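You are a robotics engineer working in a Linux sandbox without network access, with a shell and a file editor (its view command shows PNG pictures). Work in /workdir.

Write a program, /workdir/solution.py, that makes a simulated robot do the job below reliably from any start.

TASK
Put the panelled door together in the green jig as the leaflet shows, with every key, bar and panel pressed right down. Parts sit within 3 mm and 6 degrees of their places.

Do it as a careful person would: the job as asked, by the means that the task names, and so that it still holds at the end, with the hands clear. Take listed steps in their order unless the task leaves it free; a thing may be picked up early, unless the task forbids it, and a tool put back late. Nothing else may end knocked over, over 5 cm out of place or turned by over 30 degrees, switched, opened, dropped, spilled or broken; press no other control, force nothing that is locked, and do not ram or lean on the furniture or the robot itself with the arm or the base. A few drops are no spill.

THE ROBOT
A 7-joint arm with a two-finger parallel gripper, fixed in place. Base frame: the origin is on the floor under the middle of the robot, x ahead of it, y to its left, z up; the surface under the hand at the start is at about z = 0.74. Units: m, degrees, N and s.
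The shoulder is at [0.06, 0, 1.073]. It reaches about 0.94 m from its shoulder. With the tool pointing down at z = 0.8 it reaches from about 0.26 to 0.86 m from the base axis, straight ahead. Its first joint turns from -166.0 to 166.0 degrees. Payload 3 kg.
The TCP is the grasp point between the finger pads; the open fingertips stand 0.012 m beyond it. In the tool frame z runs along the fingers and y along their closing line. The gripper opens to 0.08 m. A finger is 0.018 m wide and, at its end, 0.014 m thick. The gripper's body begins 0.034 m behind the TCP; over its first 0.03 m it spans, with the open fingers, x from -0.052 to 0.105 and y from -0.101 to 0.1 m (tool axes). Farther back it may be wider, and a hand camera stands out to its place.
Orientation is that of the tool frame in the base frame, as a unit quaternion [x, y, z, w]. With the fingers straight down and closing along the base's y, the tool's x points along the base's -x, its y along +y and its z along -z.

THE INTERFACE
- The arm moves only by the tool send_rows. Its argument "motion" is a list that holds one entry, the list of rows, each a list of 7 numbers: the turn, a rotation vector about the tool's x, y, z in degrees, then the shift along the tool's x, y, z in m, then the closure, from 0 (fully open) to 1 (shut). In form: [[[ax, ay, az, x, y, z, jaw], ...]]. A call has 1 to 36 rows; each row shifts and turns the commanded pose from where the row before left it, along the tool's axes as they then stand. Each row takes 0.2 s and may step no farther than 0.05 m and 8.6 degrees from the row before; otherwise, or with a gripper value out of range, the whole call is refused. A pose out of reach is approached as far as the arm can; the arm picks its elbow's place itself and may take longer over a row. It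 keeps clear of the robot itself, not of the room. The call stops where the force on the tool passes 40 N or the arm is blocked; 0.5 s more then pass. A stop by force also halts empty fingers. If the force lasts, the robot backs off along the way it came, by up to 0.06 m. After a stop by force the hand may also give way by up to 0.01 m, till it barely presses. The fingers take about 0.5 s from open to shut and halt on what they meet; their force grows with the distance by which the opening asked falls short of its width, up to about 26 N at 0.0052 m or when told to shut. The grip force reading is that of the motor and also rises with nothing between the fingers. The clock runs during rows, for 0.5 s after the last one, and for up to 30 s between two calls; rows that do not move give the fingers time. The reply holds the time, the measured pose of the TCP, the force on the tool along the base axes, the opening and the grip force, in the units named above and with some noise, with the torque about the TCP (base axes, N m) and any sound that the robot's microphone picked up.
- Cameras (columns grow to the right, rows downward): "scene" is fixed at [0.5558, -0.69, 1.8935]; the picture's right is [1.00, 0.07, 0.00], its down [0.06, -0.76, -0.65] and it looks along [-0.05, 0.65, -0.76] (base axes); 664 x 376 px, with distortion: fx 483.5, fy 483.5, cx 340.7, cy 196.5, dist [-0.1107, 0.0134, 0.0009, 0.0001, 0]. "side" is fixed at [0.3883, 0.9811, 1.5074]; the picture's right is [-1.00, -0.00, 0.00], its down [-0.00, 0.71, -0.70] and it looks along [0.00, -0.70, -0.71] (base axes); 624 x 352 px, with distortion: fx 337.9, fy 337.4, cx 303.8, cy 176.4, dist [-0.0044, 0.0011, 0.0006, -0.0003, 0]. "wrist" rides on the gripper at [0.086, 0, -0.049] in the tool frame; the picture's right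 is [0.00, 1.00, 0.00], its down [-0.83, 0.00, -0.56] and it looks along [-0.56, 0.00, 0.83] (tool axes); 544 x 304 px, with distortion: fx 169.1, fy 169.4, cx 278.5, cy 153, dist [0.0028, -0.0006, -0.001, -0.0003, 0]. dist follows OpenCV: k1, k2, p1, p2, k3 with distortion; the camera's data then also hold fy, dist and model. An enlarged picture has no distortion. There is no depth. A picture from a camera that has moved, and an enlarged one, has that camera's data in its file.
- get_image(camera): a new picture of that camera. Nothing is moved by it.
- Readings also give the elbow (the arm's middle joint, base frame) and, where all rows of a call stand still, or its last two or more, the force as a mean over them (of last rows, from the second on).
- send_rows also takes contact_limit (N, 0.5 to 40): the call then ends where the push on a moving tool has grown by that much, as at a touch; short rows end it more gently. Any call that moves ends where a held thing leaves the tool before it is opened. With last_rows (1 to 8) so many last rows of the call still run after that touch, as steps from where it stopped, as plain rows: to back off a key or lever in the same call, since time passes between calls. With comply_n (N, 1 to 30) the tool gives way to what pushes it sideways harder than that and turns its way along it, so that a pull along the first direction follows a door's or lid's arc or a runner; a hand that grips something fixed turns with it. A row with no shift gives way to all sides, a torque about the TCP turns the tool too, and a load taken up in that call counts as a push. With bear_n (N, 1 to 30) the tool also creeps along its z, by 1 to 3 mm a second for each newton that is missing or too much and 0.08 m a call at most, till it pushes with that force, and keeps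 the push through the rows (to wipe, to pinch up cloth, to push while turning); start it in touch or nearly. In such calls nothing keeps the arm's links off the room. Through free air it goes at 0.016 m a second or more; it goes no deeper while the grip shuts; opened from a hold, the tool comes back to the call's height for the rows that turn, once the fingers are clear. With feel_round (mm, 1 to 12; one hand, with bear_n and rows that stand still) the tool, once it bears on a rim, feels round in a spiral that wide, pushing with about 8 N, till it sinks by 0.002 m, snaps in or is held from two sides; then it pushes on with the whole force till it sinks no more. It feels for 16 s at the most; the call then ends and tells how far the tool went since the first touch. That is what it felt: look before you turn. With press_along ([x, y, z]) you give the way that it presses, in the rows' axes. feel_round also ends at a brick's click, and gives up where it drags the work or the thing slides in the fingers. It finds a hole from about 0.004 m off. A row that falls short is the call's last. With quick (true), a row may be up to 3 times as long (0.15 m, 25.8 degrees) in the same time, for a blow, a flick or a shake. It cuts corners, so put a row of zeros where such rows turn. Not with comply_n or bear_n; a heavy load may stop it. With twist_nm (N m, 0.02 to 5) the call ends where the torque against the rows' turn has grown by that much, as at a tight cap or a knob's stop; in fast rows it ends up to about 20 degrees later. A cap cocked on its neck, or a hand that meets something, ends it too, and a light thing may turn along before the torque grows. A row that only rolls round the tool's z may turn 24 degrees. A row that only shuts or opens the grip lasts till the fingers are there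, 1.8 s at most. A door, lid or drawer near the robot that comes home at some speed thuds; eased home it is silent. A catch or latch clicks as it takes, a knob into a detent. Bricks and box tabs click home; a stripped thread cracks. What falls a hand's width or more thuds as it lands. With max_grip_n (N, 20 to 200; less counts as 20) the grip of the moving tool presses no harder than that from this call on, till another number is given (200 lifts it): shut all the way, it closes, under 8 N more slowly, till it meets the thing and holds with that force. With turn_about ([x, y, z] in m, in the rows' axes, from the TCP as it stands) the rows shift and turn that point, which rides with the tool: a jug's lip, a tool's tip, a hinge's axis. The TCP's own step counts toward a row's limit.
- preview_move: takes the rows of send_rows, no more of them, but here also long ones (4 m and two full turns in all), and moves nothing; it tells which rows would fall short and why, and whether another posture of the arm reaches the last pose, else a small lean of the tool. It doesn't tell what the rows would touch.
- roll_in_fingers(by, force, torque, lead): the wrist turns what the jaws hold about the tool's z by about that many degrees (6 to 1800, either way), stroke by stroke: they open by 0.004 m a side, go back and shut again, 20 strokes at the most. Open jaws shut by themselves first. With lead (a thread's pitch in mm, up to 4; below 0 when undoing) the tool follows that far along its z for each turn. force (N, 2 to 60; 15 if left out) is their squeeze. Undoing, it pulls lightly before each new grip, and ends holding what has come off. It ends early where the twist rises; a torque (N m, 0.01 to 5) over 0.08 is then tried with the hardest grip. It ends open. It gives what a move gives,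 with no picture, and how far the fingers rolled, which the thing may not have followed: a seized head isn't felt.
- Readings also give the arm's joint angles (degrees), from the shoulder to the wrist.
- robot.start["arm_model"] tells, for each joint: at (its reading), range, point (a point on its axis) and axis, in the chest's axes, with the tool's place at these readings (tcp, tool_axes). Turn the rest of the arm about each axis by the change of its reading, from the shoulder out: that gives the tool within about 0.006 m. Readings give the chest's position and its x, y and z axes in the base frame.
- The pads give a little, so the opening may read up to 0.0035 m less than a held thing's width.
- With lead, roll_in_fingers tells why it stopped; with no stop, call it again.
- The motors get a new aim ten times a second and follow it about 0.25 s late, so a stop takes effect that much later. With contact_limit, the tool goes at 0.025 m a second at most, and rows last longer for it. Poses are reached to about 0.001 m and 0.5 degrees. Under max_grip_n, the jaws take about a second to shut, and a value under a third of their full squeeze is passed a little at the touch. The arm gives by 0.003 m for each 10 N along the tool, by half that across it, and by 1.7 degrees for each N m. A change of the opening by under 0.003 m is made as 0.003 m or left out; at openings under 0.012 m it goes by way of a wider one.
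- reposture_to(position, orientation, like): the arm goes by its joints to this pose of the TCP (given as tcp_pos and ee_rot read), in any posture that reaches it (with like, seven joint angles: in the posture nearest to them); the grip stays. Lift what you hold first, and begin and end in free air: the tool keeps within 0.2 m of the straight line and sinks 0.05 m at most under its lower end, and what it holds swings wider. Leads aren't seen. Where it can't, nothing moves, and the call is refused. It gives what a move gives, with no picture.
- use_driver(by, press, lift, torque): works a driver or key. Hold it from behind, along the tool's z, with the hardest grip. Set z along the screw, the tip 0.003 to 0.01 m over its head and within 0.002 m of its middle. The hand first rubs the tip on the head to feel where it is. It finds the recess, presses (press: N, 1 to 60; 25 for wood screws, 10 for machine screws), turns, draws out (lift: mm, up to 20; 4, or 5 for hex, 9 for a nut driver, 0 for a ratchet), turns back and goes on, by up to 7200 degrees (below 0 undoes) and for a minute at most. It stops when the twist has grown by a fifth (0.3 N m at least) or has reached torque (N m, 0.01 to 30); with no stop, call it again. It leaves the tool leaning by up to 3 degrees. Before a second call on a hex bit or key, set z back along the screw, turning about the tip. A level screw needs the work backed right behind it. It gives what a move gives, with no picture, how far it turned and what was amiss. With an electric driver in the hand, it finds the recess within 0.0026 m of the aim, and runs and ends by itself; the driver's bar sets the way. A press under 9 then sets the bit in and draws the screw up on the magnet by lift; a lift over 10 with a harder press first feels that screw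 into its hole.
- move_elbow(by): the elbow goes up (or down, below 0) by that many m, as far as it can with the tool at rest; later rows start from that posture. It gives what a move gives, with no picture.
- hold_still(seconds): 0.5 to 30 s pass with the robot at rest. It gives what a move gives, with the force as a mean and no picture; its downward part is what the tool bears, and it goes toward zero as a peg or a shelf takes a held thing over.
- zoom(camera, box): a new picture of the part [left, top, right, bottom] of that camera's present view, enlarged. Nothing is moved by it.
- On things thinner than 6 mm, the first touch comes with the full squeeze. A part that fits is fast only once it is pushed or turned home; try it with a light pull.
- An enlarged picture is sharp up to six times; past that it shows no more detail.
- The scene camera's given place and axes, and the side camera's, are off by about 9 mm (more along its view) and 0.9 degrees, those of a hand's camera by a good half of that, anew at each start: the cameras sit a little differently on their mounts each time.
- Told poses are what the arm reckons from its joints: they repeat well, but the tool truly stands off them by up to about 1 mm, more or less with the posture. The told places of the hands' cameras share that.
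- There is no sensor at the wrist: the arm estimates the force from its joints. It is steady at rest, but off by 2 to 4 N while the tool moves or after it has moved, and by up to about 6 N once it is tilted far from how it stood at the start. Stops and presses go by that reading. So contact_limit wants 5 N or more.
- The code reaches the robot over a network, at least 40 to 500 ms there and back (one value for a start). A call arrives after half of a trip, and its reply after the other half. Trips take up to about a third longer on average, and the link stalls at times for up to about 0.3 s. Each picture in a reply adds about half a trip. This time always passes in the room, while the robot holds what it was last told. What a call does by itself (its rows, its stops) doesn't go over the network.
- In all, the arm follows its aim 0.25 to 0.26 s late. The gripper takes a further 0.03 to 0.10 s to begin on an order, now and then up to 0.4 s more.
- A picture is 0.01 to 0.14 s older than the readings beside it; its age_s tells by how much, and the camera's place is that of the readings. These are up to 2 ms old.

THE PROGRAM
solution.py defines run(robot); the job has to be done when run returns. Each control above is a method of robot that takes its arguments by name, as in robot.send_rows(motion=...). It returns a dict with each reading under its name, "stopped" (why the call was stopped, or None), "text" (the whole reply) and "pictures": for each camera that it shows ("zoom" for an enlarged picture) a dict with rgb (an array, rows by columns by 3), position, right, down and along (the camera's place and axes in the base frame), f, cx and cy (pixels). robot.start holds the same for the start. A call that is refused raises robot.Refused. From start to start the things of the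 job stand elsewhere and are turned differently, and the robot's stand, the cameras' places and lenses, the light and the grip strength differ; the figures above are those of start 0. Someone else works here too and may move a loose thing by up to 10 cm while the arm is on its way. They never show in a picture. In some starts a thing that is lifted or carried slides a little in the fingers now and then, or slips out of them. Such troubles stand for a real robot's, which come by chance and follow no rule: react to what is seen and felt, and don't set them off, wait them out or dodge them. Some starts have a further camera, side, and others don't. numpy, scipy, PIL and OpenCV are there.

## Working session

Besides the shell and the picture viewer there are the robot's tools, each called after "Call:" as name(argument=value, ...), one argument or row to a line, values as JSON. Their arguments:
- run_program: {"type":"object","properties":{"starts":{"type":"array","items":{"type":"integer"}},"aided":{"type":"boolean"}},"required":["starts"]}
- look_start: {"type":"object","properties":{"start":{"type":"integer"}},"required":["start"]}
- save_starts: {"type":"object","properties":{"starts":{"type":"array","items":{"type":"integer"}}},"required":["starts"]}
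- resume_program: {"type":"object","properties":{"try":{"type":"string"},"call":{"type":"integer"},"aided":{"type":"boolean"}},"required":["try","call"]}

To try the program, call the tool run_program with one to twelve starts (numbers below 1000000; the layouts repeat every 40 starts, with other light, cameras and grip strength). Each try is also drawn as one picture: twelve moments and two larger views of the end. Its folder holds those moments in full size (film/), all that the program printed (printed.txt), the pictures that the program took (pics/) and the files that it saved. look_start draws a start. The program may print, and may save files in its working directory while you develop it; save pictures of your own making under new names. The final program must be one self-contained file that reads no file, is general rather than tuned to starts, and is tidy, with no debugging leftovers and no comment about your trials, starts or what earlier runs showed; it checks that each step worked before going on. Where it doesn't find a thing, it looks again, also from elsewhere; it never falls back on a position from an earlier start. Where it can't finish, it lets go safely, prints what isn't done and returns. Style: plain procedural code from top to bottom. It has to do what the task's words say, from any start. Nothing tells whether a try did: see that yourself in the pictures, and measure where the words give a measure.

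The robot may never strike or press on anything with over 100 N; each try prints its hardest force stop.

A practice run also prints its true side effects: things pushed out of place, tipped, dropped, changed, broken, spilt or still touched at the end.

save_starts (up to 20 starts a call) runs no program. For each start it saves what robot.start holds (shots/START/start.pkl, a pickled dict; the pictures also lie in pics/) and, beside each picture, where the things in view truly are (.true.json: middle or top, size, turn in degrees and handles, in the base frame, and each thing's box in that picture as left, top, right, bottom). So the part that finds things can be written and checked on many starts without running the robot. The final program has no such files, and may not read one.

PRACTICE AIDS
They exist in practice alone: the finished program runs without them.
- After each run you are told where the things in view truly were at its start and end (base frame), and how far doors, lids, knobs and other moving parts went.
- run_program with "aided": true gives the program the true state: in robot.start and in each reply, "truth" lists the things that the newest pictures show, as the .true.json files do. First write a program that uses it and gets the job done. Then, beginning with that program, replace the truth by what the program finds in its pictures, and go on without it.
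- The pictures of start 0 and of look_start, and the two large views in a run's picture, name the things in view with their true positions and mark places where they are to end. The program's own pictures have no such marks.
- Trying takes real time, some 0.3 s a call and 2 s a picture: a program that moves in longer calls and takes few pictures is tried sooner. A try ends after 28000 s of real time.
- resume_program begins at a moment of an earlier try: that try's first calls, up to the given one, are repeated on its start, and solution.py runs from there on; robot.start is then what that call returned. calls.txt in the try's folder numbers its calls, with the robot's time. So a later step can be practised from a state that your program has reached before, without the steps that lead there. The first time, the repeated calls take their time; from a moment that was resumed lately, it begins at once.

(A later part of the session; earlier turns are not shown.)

View /tmp/a.png

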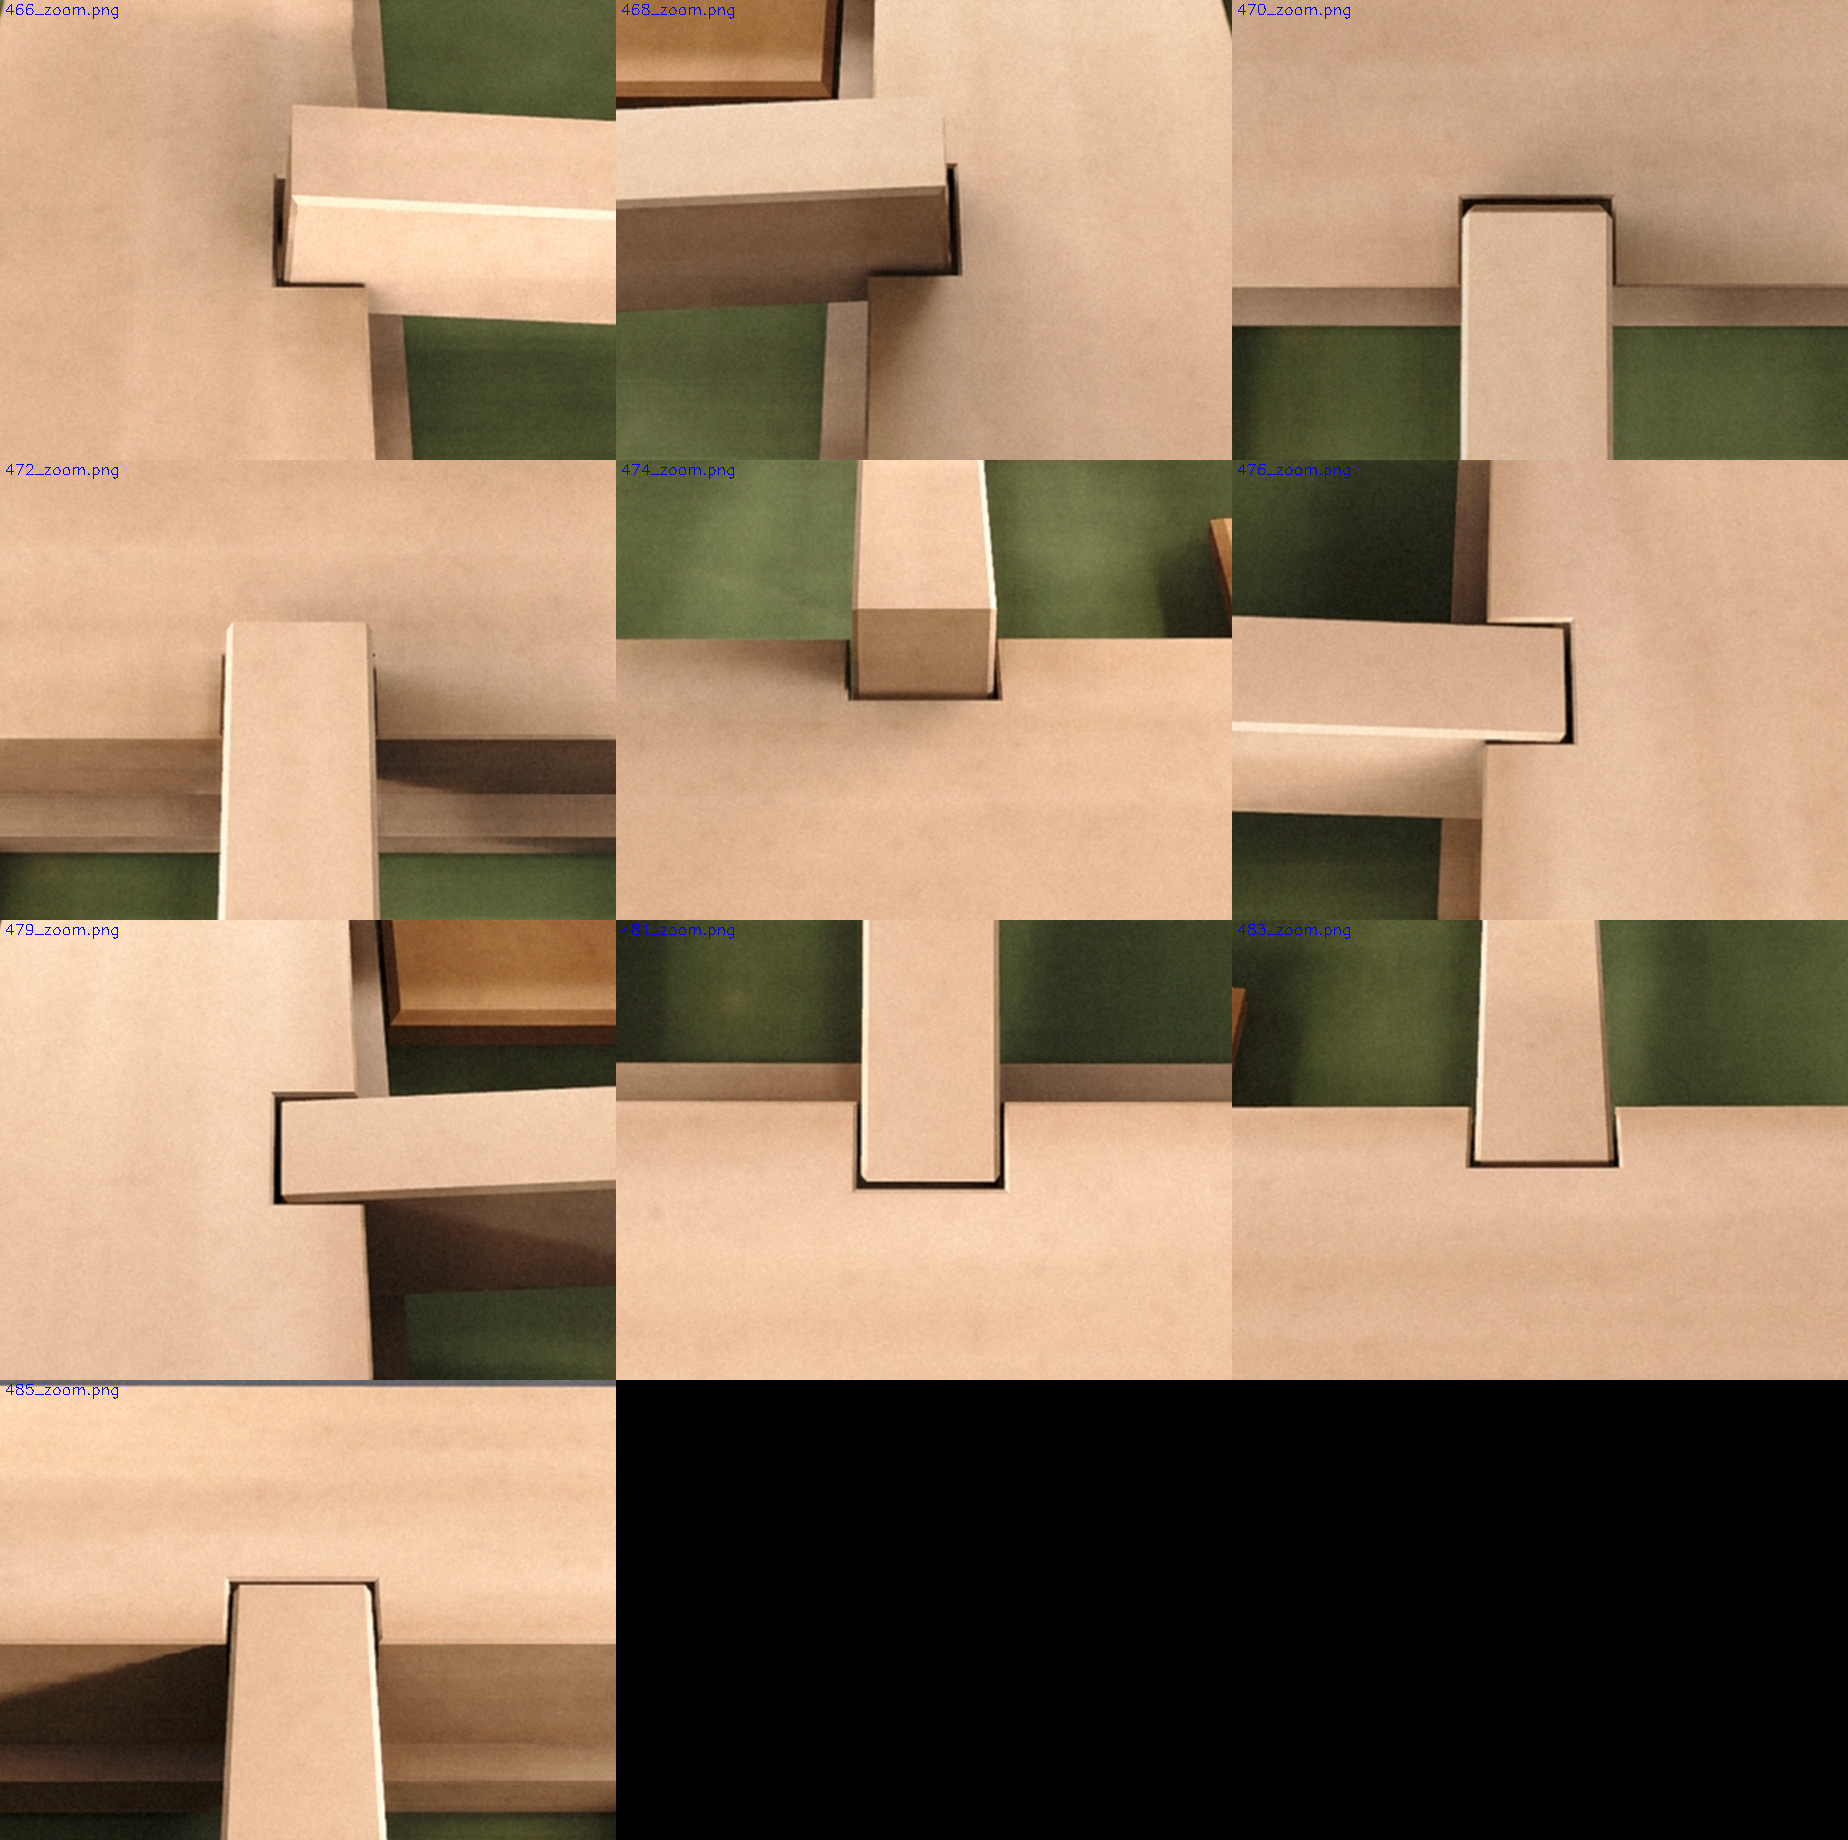

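```bash
cd /workdir; grep "step F" runs/024_start1/dbg.txt | head -50 | sed 's/.*step F//; s/| M.*//; s/| long.*//; s/| short cros//' | cut -c1-170
```

```text
 [-1.8 -0.8  1.3] ['torque: [0.17, -0.04, 0.03]'] [-37.23 -18.69   3.62]   c[0.466, -0.153, 0.779] tilt 0 z[0.772, 0.786] 
 [-1.7 -1.1  1. ] ['torque: [0.16, -0.14, -0.02]'] [-37.23 -18.49   2.72]   c[0.466, -0.153, 0.778] tilt 0 z[0.771, 0.785] 
 [-1.4 -1.8  3.6] ['torque: [0.12, 0.03, -0.06]'] [-37.13 -18.39   2.42]   c[0.466, -0.153, 0.778] tilt 0 z[0.771, 0.784] 
 [-2.5 -0.9  6.9] ['torque: [0.1, -0.1, -0.06]'] [-37.03 -18.39   2.32]   c[0.466, -0.153, 0.778] tilt 0 z[0.771, 0.784] 
 [-3.2 -0.4  8.9] ['torque: [0.08, -0.13, -0.03]'] [-36.93 -18.39   1.92]   c[0.466, -0.154, 0.778] tilt 0 z[0.771, 0.784] 
 [-3.1 -0.4  8.6] ['torque: [0.06, -0.13, -0.01]'] [-36.93 -18.39   1.92]   c[0.466, -0.154, 0.777] tilt 1 z[0.771, 0.784] 
 [-3.7 -0.4  9.3] ['torque: [0.17, -0.06, 0.09]'] [-36.83 -18.09   1.12]   c[0.466, -0.154, 0.777] tilt 1 z[0.769, 0.784] 
 [-3.9 -0.2 11.8] ['torque: [0.19, 0.02, 0.11]'] [-36.73 -17.98   1.02]   c[0.466, -0.154, 0.776] tilt 1 z[0.769, 0.784] 
 [-3.2 -1.3 13. ] ['torque: [0.21, -0.07, 0.1]'] [-36.83 -17.89   0.62]   c[0.466, -0.154, 0.776] tilt 1 z[0.769, 0.784] 
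 [-3.  -1.5 13.2] ['torque: [0.22, -0.07, 0.1]'] [-36.73 -18.18  -0.08]   c[0.466, -0.154, 0.776] tilt 1 z[0.768, 0.783] 
 [-3.3 -1.7 13.5] ['torque: [0.23, -0.11, 0.04]'] [-36.83 -18.09  -1.28]   c[0.466, -0.154, 0.775] tilt 2 z[0.766, 0.783] 
 [-3.  -1.9 13.8] ['torque: [0.19, -0.15, 0.02]'] [-36.93 -18.09  -2.98]   c[0.466, -0.154, 0.774] tilt 2 z[0.764, 0.783] 
 [-4.3 -0.7 13.7] ['torque: [0.18, -0.16, -0.09]'] [-36.94 -18.09  -3.78]   c[0.466, -0.154, 0.773] tilt 3 z[0.763, 0.783] 
 [-2.7 -1.8 14.2] ['torque: [0.13, -0.22, -0.07]'] [-36.94 -18.09  -4.18]   c[0.466, -0.154, 0.773] tilt 3 z[0.762, 0.783] 
 [-4.3 -0.5 13.2] ['torque: [0.16, -0.12, -0.11]'] [-36.84 -17.98  -5.98]   c[0.466, -0.154, 0.771] tilt 4 z[0.76, 0.783] 
 [-2.8 -1.7 13.9] ['torque: [0.13, -0.15, -0.08]'] [-36.94 -17.99  -6.28]   c[0.466, -0.154, 0.771] tilt 4 z[0.759, 0.783] 
 [-3.7 -1.3 16.3] ['torque: [0.15, -0.18, -0.02]'] [-36.84 -18.08  -6.68]   c[0.466, -0.154, 0.771] tilt 4 z[0.759, 0.783] 
 [-4.5 -1.2 19.6] ['torque: [0.2, -0.13, -0.06]'] [-36.84 -18.08  -6.68]   c[0.466, -0.154, 0.771] tilt 4 z[0.759, 0.783] 
 [-4.9 -0.3 22.3] ['torque: [0.15, -0.09, -0.02]'] [-36.74 -18.08  -6.78]   c[0.466, -0.154, 0.771] tilt 4 z[0.759, 0.783] 
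 [-5.7 -0.2 24.6] ['torque: [0.17, -0.09, -0.06]'] [-36.74 -17.98  -6.98]   c[0.466, -0.154, 0.771] tilt 4 z[0.759, 0.783] 
 [-5.2 -0.3 22.4] ['torque: [0.14, -0.09, -0.06]'] [-36.64 -17.98  -6.98]   c[0.466, -0.154, 0.771] tilt 4 z[0.759, 0.783] 
 [-4.2 -0.6 19.4] ['torque: [0.17, -0.08, -0.07]'] [-36.64 -17.98  -7.08]   c[0.466, -0.154, 0.771] tilt 4 z[0.759, 0.783] 
 [-3.5 -0.8 17.2] ['torque: [0.15, -0.12, -0.07]'] [-36.64 -17.98  -7.08]   c[0.466, -0.154, 0.771] tilt 4 z[0.759, 0.783] 
 [-2.5 -1.3 14.3] ['torque: [0.15, -0.11, -0.04]'] [-36.74 -17.88  -7.08]   c[0.466, -0.154, 0.771] tilt 4 z[0.759, 0.783] 
 [-2.  -1.4 11.4] ['torque: [0.15, -0.15, -0.1]'] [-36.74 -17.88  -7.08]   c[0.466, -0.154, 0.771] tilt 4 z[0.759, 0.783] 
 [-1.3 -1.6  8.6] ['torque: [0.14, -0.31, -0.03]'] [-36.74 -17.98  -7.08]   c[0.466, -0.154, 0.771] tilt 4 z[0.759, 0.783] 
 [ 0.1 -2.3  6.3] ['torque: [0.12, -0.07, -0.02]'] [-36.84 -17.98  -7.08]   c[0.466, -0.154, 0.771] tilt 4 z[0.759, 0.783] 
 [ 0.6 -2.4  4.4] ['torque: [0.15, 0.02, -0.04]'] [-37.14 -18.19  -7.08]   c[0.466, -0.153, 0.771] tilt 4 z[0.759, 0.783] 
 [-1.4 -1.5  0.8] ['torque: [0.19, -0.21, -0.03]'] [-37.14 -18.29  -7.08]   c[0.466, -0.153, 0.771] tilt 4 z[0.759, 0.783] 
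 [-0.7 -1.4 -0.5] ['torque: [0.26, -0.06, -0.05]'] [-37.14 -18.19  -6.18]   c[0.466, -0.153, 0.772] tilt 4 z[0.76, 0.783] 
 [-0.4 -1.3 -0.3] ['torque: [0.22, -0.03, -0.06]'] [-37.04 -18.09  -4.88]   c[0.466, -0.153, 0.773] tilt 4 z[0.761, 0.784] 
 [-0.5 -0.9 -0.6] ['torque: [0.07, -0.08, -0.11]'] [-37.03 -18.29  -4.18]   c[0.466, -0.153, 0.774] tilt 4 z[0.762, 0.785] 
 [-0.5 -1.4 -0.5] ['torque: [0.04, -0.08, -0.1]'] [-37.23 -18.09  -2.98]   c[0.466, -0.153, 0.775] tilt 4 z[0.763, 0.786] 
 [-0.7 -1.1 -0.4] ['torque: [0.07, -0.05, -0.1]'] [-37.04 -17.79  -1.98]   c[0.466, -0.153, 0.776] tilt 4 z[0.764, 0.787] 
 [-0.7 -1.  -0.9] ['torque: [0.1, 0.04, -0.08]'] [-37.14 -17.89  -1.18]   c[0.466, -0.153, 0.776] tilt 4 z[0.765, 0.788] 
 [-1.1 -1.1 -0.5] ['torque: [0.17, 0.0, -0.06]'] [-37.13 -18.09  -0.38]   c[0.466, -0.153, 0.777] tilt 4 z[0.766, 0.789] 
 [-1.1 -0.8 -0.5] ['torque: [0.15, 0.03, -0.08]'] [-37.13 -18.09  -0.88]   c[0.466, -0.153, 0.777] tilt 4 z[0.765, 0.788] 
 [-1.2 -0.6  0. ] ['torque: [0.16, 0.03, 0.02]'] [-37.03 -18.09  -1.88]   c[0.466, -0.153, 0.776] tilt 4 z[0.764, 0.787] 
 [-0.4 -0.7  0.3] ['torque: [0.1, 0.08, 0.05]'] [-37.24 -17.99  -3.08]   c[0.466, -0.153, 0.775] tilt 4 z[0.763, 0.786] 
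 [-0.3 -0.7  0. ] ['torque: [-0.04, 0.12, 0.0]'] [-37.13 -18.19  -3.88]   c[0.466, -0.153, 0.774] tilt 4 z[0.762, 0.785] 
 [-0.8 -0.8 -0.3] ['torque: [-0.01, 0.04, 0.0]'] [-37.24 -18.09  -4.78]   c[0.466, -0.153, 0.773] tilt 4 z[0.761, 0.784] 
 [-0.6 -1.  -0.4] ['torque: [0.08, 0.04, -0.04]'] [-37.04 -18.09  -5.48]   c[0.466, -0.153, 0.772] tilt 4 z[0.76, 0.783] 
 [-0.7 -1.3  0.4] ['torque: [0.08, 0.04, -0.01]'] [-37.24 -18.19  -6.28]   c[0.466, -0.153, 0.771] tilt 4 z[0.76, 0.783] 
 [-1.2 -1.3  2.6] ['torque: [0.06, -0.07, -0.05]'] [-37.24 -18.09  -6.78]   c[0.466, -0.153, 0.771] tilt 4 z[0.759, 0.783] 
 [-1.2 -1.6  4.6] ['torque: [0.1, 0.11, -0.06]'] [-37.24 -18.09  -6.78]   c[0.466, -0.153, 0.771] tilt 4 z[0.759, 0.783] 
 [-2.2 -1.   6.4] ['torque: [0.08, -0.28, -0.03]'] [-37.14 -18.09  -6.78]   c[0.466, -0.153, 0.771] tilt 4 z[0.759, 0.783] 
 [-3.  -0.4  9.3] ['torque: [0.08, -0.26, -0.03]'] [-37.04 -17.99  -6.88]   c[0.466, -0.153, 0.771] tilt 4 z[0.759, 0.783] 
 [-3.7 -0.4 12.1] ['torque: [0.07, 0.04, -0.03]'] [-36.94 -17.89  -6.88]   c[0.466, -0.153, 0.771] tilt 4 z[0.759, 0.783] 
 [-1.4 -0.5  2.5] ['torque: [0.01, -0.13, -0.1]'] [-36.67   0.11   9.82]   c[0.466, -0.153, 0.771] tilt 4 z[0.759, 0.783] 
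 [-1.4 -0.8  2.5] ['torque: [0.01, -0.16, -0.06]'] [-36.37   0.12   8.62]   c[0.466, -0.153, 0.771] tilt 4 z[0.759, 0.783] 
```

```bash
cd /workdir && ls && wc -l src/*.py && cat build.sh resume.sh && ls dev && ls -d runs/* 2>/dev/null | tail -20
```

```text
build.sh
dev
pics
resume.sh
runs
shots
solution.py
src
start0
   50 src/00_head.py
  162 src/10_geom.py
   41 src/20_models.py
  134 src/30_arm.py
  226 src/40_vision.py
   66 src/45_travel.py
  112 src/50_jig.py
  188 src/60_find.py
  120 src/65_plan.py
  259 src/70_handle.py
   71 src/90_run.py
 1429 total
#!/bin/bash
cd /workdir
if [ "$1" = final ]; then cat src/*.py | grep -v '#dev$' > solution.py; else cat src/*.py $1 dev/tail_dbg.py > solution.py; fi
python -c "import ast;ast.parse(open('solution.py').read())"; wc -l solution.py
#!/bin/bash
# usage: resume.sh TRY CALL [python statement]
cd /workdir
printf "\n\ndef run(robot):\n    resume(robot, '$1', $2)\n    ${3:-assemble()}\n" > /tmp/tail_resume.py
./build.sh /tmp/tail_resume.py
ba.py
ba1.pkl
ba2.pkl
ba2.py
ba3.pkl
ba3.py
base.py
brief.sh
cal.pkl
cases_bar.py
digest.py
ed.py
last.py
lib.py
meas.py
mont.py
show.py
show2.py
stat_in.py
stat_load.py
t_bar.py
t_cal.py
t_det.py
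t_exam.py
t_keys.py
t_rise.py
t_surv.py
tail_dbg.py
tail_e0.py
tail_e1.py
tail_e2.py
tail_e3.py
tail_e4.py
tail_e5.py
tail_e6.py
tail_exp1.py
tail_exp2.py
tail_exp3.py
tail_exp4.py
tail_survey.py
tr.sh
tr2.py
runs/018_start7
runs/018_start8
runs/019_start1
runs/019_start11
runs/019_start15
runs/019_start21
runs/019_start23
runs/019_start26
runs/019_start32
runs/019_start35
runs/019_start36
runs/019_start6
runs/019_start7
runs/019_start8
runs/020_start1
runs/021_start1
runs/022_start1
runs/023_start1
runs/024_start1
runs/025_start1
```

```bash
cd /workdir && cat src/00_head.py src/10_geom.py src/20_models.py src/30_arm.py
```

```text
"""Puts the panelled door together in the green jig.

Lengths are in mm and angles in degrees. Poses are 4 x 4 matrices in the base frame.
A part's frame lies in the middle of its underside, x along its length.
The jig's frame lies in the middle of its green face, x along it and y away from the robot.
"""
import itertools

import cv2
import numpy as np
from scipy.optimize import least_squares
from scipy.spatial import cKDTree
from scipy.spatial.transform import Rotation

TABLE_HEIGHT, MAT_HEIGHT, JIG_HEIGHT = 740, 748, 754   # first guesses; the pictures refine them

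CLEAR_HEIGHT = 792                                       # over everything that lies on the table

# symmetry: the turn after which a part looks the same; tint: weights on log red, green and blue that bring out
# its wood; face: the height of its widest face; glimpse: the least agreement of edges and contrast of colour in a
# wide view; sure: the least agreement in close views; grips: x, y and heading of the hand on it; tips: how high
# over its underside the fingertips go; width: between the fingers; entry: how far it sinks into its seat; floor:
# how high over the jig the fingertips have to stay; presses: where along it it is pressed down; push: how hard, in N,
# after a first light press, which is all that a panel's narrow ledges bear.
MAPLE, OAK, WALNUT = (1, 0, 0), (0.3, 1, -1), (3, -3, 0)
MEMBER = dict(count=2, symmetry=360, tint=MAPLE, face=18, glimpse=(0.45, 0.2), sure=0.55, tips=7, width=36, floor=0,
              presses=(0,), push=20)
BAR = dict(symmetry=180, tint=MAPLE, glimpse=(0.25, 0.25), sure=0.5, width=12, entry=13, floor=0, push=22)
PANEL = dict(symmetry=90, face=4, glimpse=(0.45, 0.4), sure=0.45, grips=[(0, 0, 0), (0, 0, 90)], tips=11, width=34, entry=13,
             floor=19.5, presses=(0,), push=0)
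KIT = {'stile': dict(MEMBER, entry=9.5, grips=[(x, -2, 0) for x in (0, 14, -14, 60, -60)]),
       'rail': dict(MEMBER, entry=18, grips=[(x, -2, 0) for x in (15, -15, 35, -35)]),
       'key': dict(count=4, symmetry=180, tint=WALNUT, face=14, glimpse=(0, 0.4), sure=0.45, grips=[(0, 0, 90)], tips=14.5,
                   width=24, entry=13, floor=0, presses=(0,), push=22),
       'middle bar': dict(BAR, count=1, face=17, tips=7, presses=(0, -85, 85), grips=[(x, 0, 0) for x in (0, 15, -15, 60, -60)]),
       'cross bar': dict(BAR, count=2, face=12, tips=2.5, presses=(0, -52, 52), grips=[(x, 0, 0) for x in (19, -19, 40, -40)]),
       'oak panel': dict(PANEL, count=2, tint=OAK),
       'walnut panel': dict(PANEL, count=4, tint=WALNUT)}

# The leaflet's steps: each part with its place and heading in the jig.
STEPS = ([('stile', (0, 84, 0), 180), ('stile', (0, -84, 0), 0), ('rail', (121, 0, 0), 90), ('rail', (-121, 0, 0), -90)]
         + [('key', (122 * x, 85 * y, 5), -45 * x * y) for y in (1, -1) for x in (1, -1)]
         + [('middle bar', (0, 0, 0), 0), ('cross bar', (-37, 0, 5), 90), ('cross bar', (37, 0, 5), 90)]
         + [('oak panel', (0, y, 5), 0) for y in (37, -37)]
         + [('walnut panel', (x, y, 5), 0) for x in (-74, 74) for y in (37, -37)])

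arm = {}     # the robot and its latest readings
world = {}   # what is known of the jig and the parts


# ---------------------------------------------------------------- poses (4 x 4, lengths in mm)

def pose(at=(0, 0, 0), yaw=0.0):
    T = turn((0, 0, yaw))
    T[:3, 3] = at
    return T


def turn(degrees):
    T = np.eye(4)
    T[:3, :3] = Rotation.from_rotvec(degrees, degrees=True).as_matrix()
    return T


def inv(T):
    return np.linalg.inv(T)


def apply(T, points):
    return np.asarray(points, float) @ T[:3, :3].T + T[:3, 3]


def twist(v):
    """The pose of a shift (mm) and a rotation vector (degrees)."""
    return pose(v[:3]) @ turn(v[3:])


def untwist(T):
    return np.r_[T[:3, 3], Rotation.from_matrix(T[:3, :3]).as_rotvec(degrees=True)]


def yaw_of(T):
    return np.degrees(np.arctan2(T[1, 0], T[0, 0]))


def lean_of(T):
    return np.degrees(np.arccos(np.clip(T[2, 2], -1, 1)))


def unit(v):
    return v / (np.linalg.norm(v, axis=-1, keepdims=True) + 1e-12)


# ---------------------------------------------------------------- solids made of convex pieces

def plane(normal, point):
    n = unit(np.array(normal, float))
    return np.r_[n, -n @ point]


def prism(outline, z0, z1, bevel=0.0, rise=None, foot=0.0):
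    """Planes round a convex, anticlockwise outline; the top rim may be bevelled and the foot chamfered."""
    rise = bevel if rise is None else rise
    planes = [plane((0, 0, -1), (0, 0, z0)), plane((0, 0, 1), (0, 0, z1))]
    for a, b in zip(outline, outline[1:] + outline[:1]):
        n = unit(np.array([b[1] - a[1], a[0] - b[0]], float))
        planes.append(plane((*n, 0), (*a, 0)))
        if bevel:
            planes.append(plane((*(n * rise), bevel), (*a, z1 - rise)))
        if foot:
            planes.append(plane((*n, -1), (*a, z0 + foot)))
    return np.array(planes)


def block(x0, x1, y0, y1, z0, z1, bevel=0.0, rise=None, foot=0.0):
    (x0, x1), (y0, y1) = sorted((x0, x1)), sorted((y0, y1))
    return prism([(x0, y0), (x1, y0), (x1, y1), (x0, y1)], z0, z1, bevel, rise, foot)


def piece_edges(planes):
    """Ends of the edges of a convex piece."""
    i, j = np.triu_indices(len(planes), 1)
    along = np.cross(planes[i, :3], planes[j, :3])
    crossing = np.linalg.norm(along, axis=1) > 1e-3
    i, j, along = i[crossing], j[crossing], unit(along[crossing])
    foot = np.linalg.solve(np.stack([planes[i, :3], planes[j, :3], along], 1),
                           np.stack([-planes[i, 3], -planes[j, 3], 0 * i], 1)[..., None])[..., 0]
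    lo, hi = clip_lines(foot @ planes[:, :3].T + planes[:, 3] - 1e-6, along @ planes[:, :3].T)
    real = hi - lo > 0.05
    return (foot + lo[:, None] * along)[real], (foot + hi[:, None] * along)[real]


def clip_lines(offset, slope):
    """The stretch of each line on which offset + t * slope < 0 for all planes (last axis)."""
    slope = np.where(np.abs(slope) < 1e-9, 1e-12, slope)
    t = -offset / slope
    return np.where(slope < 0, t, -1e6).max(-1), np.where(slope > 0, t, 1e6).min(-1)


def cut(pieces, hole):
    """The convex pieces that are left when a convex hole is taken out."""
    left = []
    for piece in pieces:
        if not has_volume(np.vstack([piece, hole])):
            left.append(piece)
            continue
        for k in range(len(hole)):
            rest = np.vstack([piece, hole[:k], -hole[k:k + 1]])
            if has_volume(rest):
                left.append(rest)
    return left


def has_volume(planes):
    return len(piece_edges(planes + (0, 0, 0, 0.02))[0]) >= 6


def distance(model, points):
    """About how far points lie outside a model; below zero within it."""
    planes = model['planes']
    heights = points.reshape(-1, 3) @ planes[..., :3].reshape(-1, 3).T + planes[..., 3].ravel()
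    return heights.reshape(*points.shape[:-1], *planes.shape[:2]).max(-1).min(-1)


def inside(model, points, margin=0.0):
    return distance(model, points) < margin


def solid(pieces, spacing=2.0):
    """A model: planes and corners of its pieces, and points with directions along its true edges."""
    corners = [np.unique(np.vstack(piece_edges(p)).round(3), axis=0) for p in pieces]
    pieces = [np.unique(p[(np.abs(c @ p[:, :3].T + p[:, 3]) < 0.01).sum(0) >= 3].round(9), axis=0)
              for p, c in zip(pieces, corners)]
    most = max(len(p) for p in pieces)
    model = {'planes': np.array([np.vstack([p] + [p[:1]] * (most - len(p))) for p in pieces]),
             'corners': corners, 'spacing': spacing}
    ring = np.radians(np.arange(2.1, 360, 10))[:, None]
    points, ways = [], []
    for piece in pieces:
        for a, b in zip(*piece_edges(piece)):
            count = int(round(np.linalg.norm(b - a) / spacing))
            along = unit(b - a)
            u = unit(np.cross(along, (0.3, 0.5, 0.8)))
            spots = a + (b - a) * (np.arange(count)[:, None] + 0.5) / max(count, 1)
            filled = inside(model, spots[:, None] + 0.1 * (np.cos(ring) * u + np.sin(ring) * np.cross(along, u))).sum(1)
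            for spot in spots[(filled != len(ring) // 2) & (filled != len(ring))]:
                points.append(spot)
                ways.append(along)
    points, ways = np.array(points), np.array(ways)
    twins = [j for i, j in cKDTree(points).query_pairs(0.3 * spacing)
             if np.linalg.norm(np.cross(points[j] - points[i], ways[i])) < 0.05 and abs(ways[i] @ ways[j]) > 0.999]
    model['points'], model['ways'] = np.delete(points, twins, 0), np.delete(ways, twins, 0)
    model['low'], model['high'] = np.vstack(corners).min(0), np.vstack(corners).max(0)
    lattice = np.stack(np.meshgrid(*[np.arange(a + 2, b, max(5, spacing)) for a, b in zip(model['low'], model['high'])]), -1).reshape(-1, 3)
    model['core'] = lattice[inside(model, lattice)]
    return model


def hidden(points, eye, bodies):
    """Which points the bodies, pairs of model and pose, hide from the eye."""
    result = np.zeros(len(points), bool)
    for model, T in bodies:
        start, end = apply(inv(T), points), apply(inv(T), eye)
        way = unit(end - start)
        lo, hi = clip_lines(np.hstack([model['low'] - start, start - model['high']]), np.hstack([-way, way]))
        near = np.flatnonzero(~result & (hi > np.maximum(lo, 0)))
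        normals = model['planes'][..., :3]
        lo, hi = clip_lines(np.einsum('nc,kmc->nkm', start[near], normals) + model['planes'][..., 3] + 0.01,
                            np.einsum('nc,kmc->nkm', way[near], normals))
        result[near] = (hi > np.maximum(lo, 0) + 0.02).any(1)
    return result


# ---------------------------------------------------------------- the kit

def frame_member(length, notches):
    """A mitred stile or rail. Its outer edge is at -y; the ledge and the notches are at +y."""
    h = length / 2
    pieces = [prism([(-h, -20), (h, -20), (h - 40, 20), (40 - h, 20)], 0, 5, foot=0.8),
              prism([(-h, -20), (h, -20), (h - 36, 16), (36 - h, 16)], 5, 18)]
    for x in notches:
        pieces = cut(pieces, block(x - 6.5, x + 6.5, 8.5, 30, 5, 30))
    for s in (1, -1):
        mouth = pose((s * (h - 19), -1, 0), -90 - 45 * s)
        outline = apply(mouth, [(-2, -4, 0), (12.5, -7.6, 0), (12.5, 7.6, 0), (-2, 4, 0)])
        pieces = cut(pieces, prism([tuple(p[:2]) for p in outline], 5, 30))
    return pieces


def kit_models():
    jig = [block(-160, 160, -123, 123, -12, 0)]
    for sx, sy in itertools.product((1, -1), repeat=2):
        jig += [block(sx * 96, sx * 157.4, sy * 104.4, sy * 120.4, 0, 9.1, 1.5),
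                block(sx * 141.4, sx * 157.4, sy * 59, sy * 120.4, 0, 9.1, 1.5),
                block(sx * 70.6, sx * 100.6, sy * 33.5, sy * 63.5, 0, 4.2, 1.3)]
    middle = [block(-112, 112, -5.9, 5.9, 5, 18), block(-100.4, 100.4, -9.9, 9.9, 0, 5, foot=0.8)]
    for x in (-37, 37):
        middle = cut(middle, block(x - 6.5, x + 6.5, -9, 9, 11.3, 30))
    key = [prism([(0, -4 * s), (12 * s, -7 * s), (12 * s, 7 * s), (0, 4 * s)], 0, 25, 1.0, foot=1.0)[:-2] for s in (1, -1)]
    panel = [block(-30.6, 30.6, -30.6, 30.6, 0, 8, 13.6, 3, 1.0), block(-17, 17, -17, 17, 8, 20, 1.5)]
    finger = [block(-9.5, 9.5, -0.5, 14, -10, 12), block(-11, 11, 1, 28, -45, -10)]
    return {'jig': solid(jig, 3.0),
            'leaflet': solid([block(-211, 211, 0, 300, -4.1, 0)], 6.0),
            'finger': solid(finger),
            'hand': solid([block(-52, 105, -101, 101, -64, -34), block(-60, 105, -101, 101, -200, -64)], 15.0),
            'stile': solid(frame_member(282, (-37, 37))),
            'rail': solid(frame_member(208, (0,))),
            'key': solid(key, 1.0),
            'middle bar': solid(middle),
            'cross bar': solid(cut([block(-75.2, 75.2, -5.8, 5.8, 0, 13.1, foot=0.7)], block(-6.5, 6.5, -9, 9, -5, 6.6))),
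            'oak panel': solid(panel),
            'walnut panel': solid(panel)}


# ---------------------------------------------------------------- the arm

def note(reply):
    """Keeps the readings of a reply."""
    T = np.eye(4)
    T[:3, :3] = Rotation.from_quat(reply['ee_rot']).as_matrix()
    T[:3, 3] = np.array(reply['tcp_pos']) * 1000
    arm.update(tool=T, joints=np.array(reply['joint angles']), opening=reply['opening'] * 1000,
               force=np.array(reply['contact_force']), stopped=reply['stopped'])
    arm['text'] = reply['text']  #dev
    if arm['load'] and arm['opening'] < arm['width'] - 5:
        dbg('LOST', arm['load'][0], (inv(world['jig']) @ arm['tool'] @ arm['load'][1])[:3, 3])  #dev
        unload()


def unload():
    """Notes where the held part has left the fingers."""
    arm['left'], arm['load'] = arm['tool'] @ arm['load'][1], None


def hand(at, yaw, tilt=0.0):
    """The tool pointing down, with its camera looking along yaw; a tilt makes it look more steeply."""
    return pose(at, yaw) @ turn((0, 180 + tilt, 0))


def forward(joints):
    """The tool's pose and its Jacobian (per radian) at these joint angles."""
    model = arm['model']
    turns = Rotation.from_rotvec(model['axis'] * (joints - model['at'])[:, None], degrees=True).as_matrix()
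    R, t, axes, points = np.eye(3), model['chest'], [], []
    for Q, axis, point in zip(turns, model['axis'], model['point']):
        axes.append(R @ axis)
        points.append(R @ point + t)
        R, t = R @ Q, t + R @ (point - Q @ point)
    T = np.eye(4)
    T[:3, :3], T[:3, 3] = R @ model['tool_axes'], R @ model['tcp'] + t
    return T, np.hstack([np.cross(axes, T[:3, 3] - points), axes]).T


def solve_joints(T, joints, fixed):
    """Joint angles near these, with one of them kept fixed, that give a tool pose; None if there are none."""
    free, scale = np.arange(7) != fixed, np.array([1, 1, 1, 300, 300, 300])
    for _ in range(25):
        now, jacobian = forward(joints)
        error = scale * np.r_[T[:3, 3] - now[:3, 3], Rotation.from_matrix(T[:3, :3] @ now[:3, :3].T).as_rotvec()]
        if np.linalg.norm(error) < 0.3:
            return joints
        J = jacobian[:, free] * scale[:, None]
        step = np.degrees(np.linalg.solve(J.T @ J + 30 * np.eye(6), J.T @ error))
        joints[free] += step * min(1, 25 / np.abs(step).max())
    return None


def posture(T):
    """Joint angles that reach a tool pose, or None. The elbow is upright; only for near poses may the forearm roll."""
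    bearing, (low, high) = bearing_of(T[:3, 3]), arm['model']['range'].T
    roll = bearing - np.degrees(np.arctan2(-T[0, 1], T[1, 1]))
    seeds = [((0, 15, 0, 115, 0, 55, 0), 2)]
    if np.linalg.norm(T[:2, 3] - 200 * T[:2, 2] - arm['model']['shoulder']) < 350:
        seeds += [((-0.15 * a, 20, 0.25 * a, 155, a, -14, -0.9 * a), 4) for a in (145, -145, 155, -155, 125, -125)]
    for seed, fixed in seeds:
        joints = np.array(seed, float)
        joints[0] += bearing
        joints[6] = (joints[6] + roll + 225) % 360 - 225
        joints = solve_joints(T, joints, fixed)
        if joints is not None and (joints > low + 4).all() and (joints < high - 4).all() and joints[3] > 33:
            return joints
    return None


def bearing_of(point):
    """The heading from the shoulder to a point."""
    return np.degrees(np.arctan2(*(point[:2] - arm['model']['shoulder'])[::-1]))


def rows_between(start, end, step):
    """Rows that take the tool along a straight line."""
    move = untwist(inv(start) @ end)
    count = int(max(1, np.ceil(np.linalg.norm(move[:3]) / step), np.ceil(np.linalg.norm(move[3:]) / 6)))
    return [[*(move[3:] / count), *(turn(-move[3:] * k / count)[:3, :3] @ move[:3] / count / 1000), arm['jaw']]
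            for k in range(count)]


def send(rows, **options):
    for first in range(0, len(rows), 36):
        motion = [[[float(v) for v in row] for row in rows[first:first + 36]]]
        note(arm['robot'].send_rows(motion=motion, **options))
        if arm['stopped']:
            break


def still(count):
    return [[0, 0, 0, 0, 0, 0, arm['jaw']]] * count


def move(T, step=25.0, rest=0):
    """Takes the tool straight to a pose and rests for some rows; tells whether it got there."""
    send(rows_between(arm['aim'], T, step) + still(rest))
    arrived = not arm['stopped'] and np.linalg.norm(arm['tool'][:3, 3] - T[:3, 3]) < 3
    arm['aim'] = T if arrived else arm['tool']
    return arrived


def jaws(opening):
    arm['jaw'] = 1 - opening / 80
    send(still(1))


def swing(T, joints, splits=2):
    """Takes the arm by its joints to a pose, in shorter swings if need be; tells whether it got there."""
    try:
        note(arm['robot'].reposture_to(position=(T[:3, 3] / 1000).tolist(), like=joints.tolist(),
                                       orientation=Rotation.from_matrix(T[:3, :3]).as_quat().tolist()))
    except arm['robot'].Refused:
        halfway = (arm['joints'] + joints) / 2
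        return splits > 0 and swing(forward(halfway)[0], halfway, splits - 1) and swing(T, joints, splits - 1)
    arrived = not arm['stopped'] and np.linalg.norm(arm['tool'][:3, 3] - T[:3, 3]) < 3
    arm['aim'] = T if arrived else arm['tool']
    return arrived


def wake(robot):
    start = robot.start
    model = start['arm_model']
    arm.update(robot=robot, jaw=0.0, load=None, width=0.0, offset=np.zeros(3), model={
        'at': np.array(model['at']), 'range': np.array(model['range']), 'axis': unit(np.array(model['axis'])),
        'point': np.array(model['point']) * 1000, 'tcp': np.array(model['tcp']) * 1000,
        'tool_axes': np.array(model['tool_axes']).T, 'chest': np.array(start['chest position']) * 1000})
    arm['model']['shoulder'] = (arm['model']['chest'] + arm['model']['point'][0])[:2]
    note(start)
    arm['aim'] = arm['tool']
    arm['mount'] = arm['told mount'] = inv(arm['tool']) @ told_pose(start['pictures']['wrist'])
```

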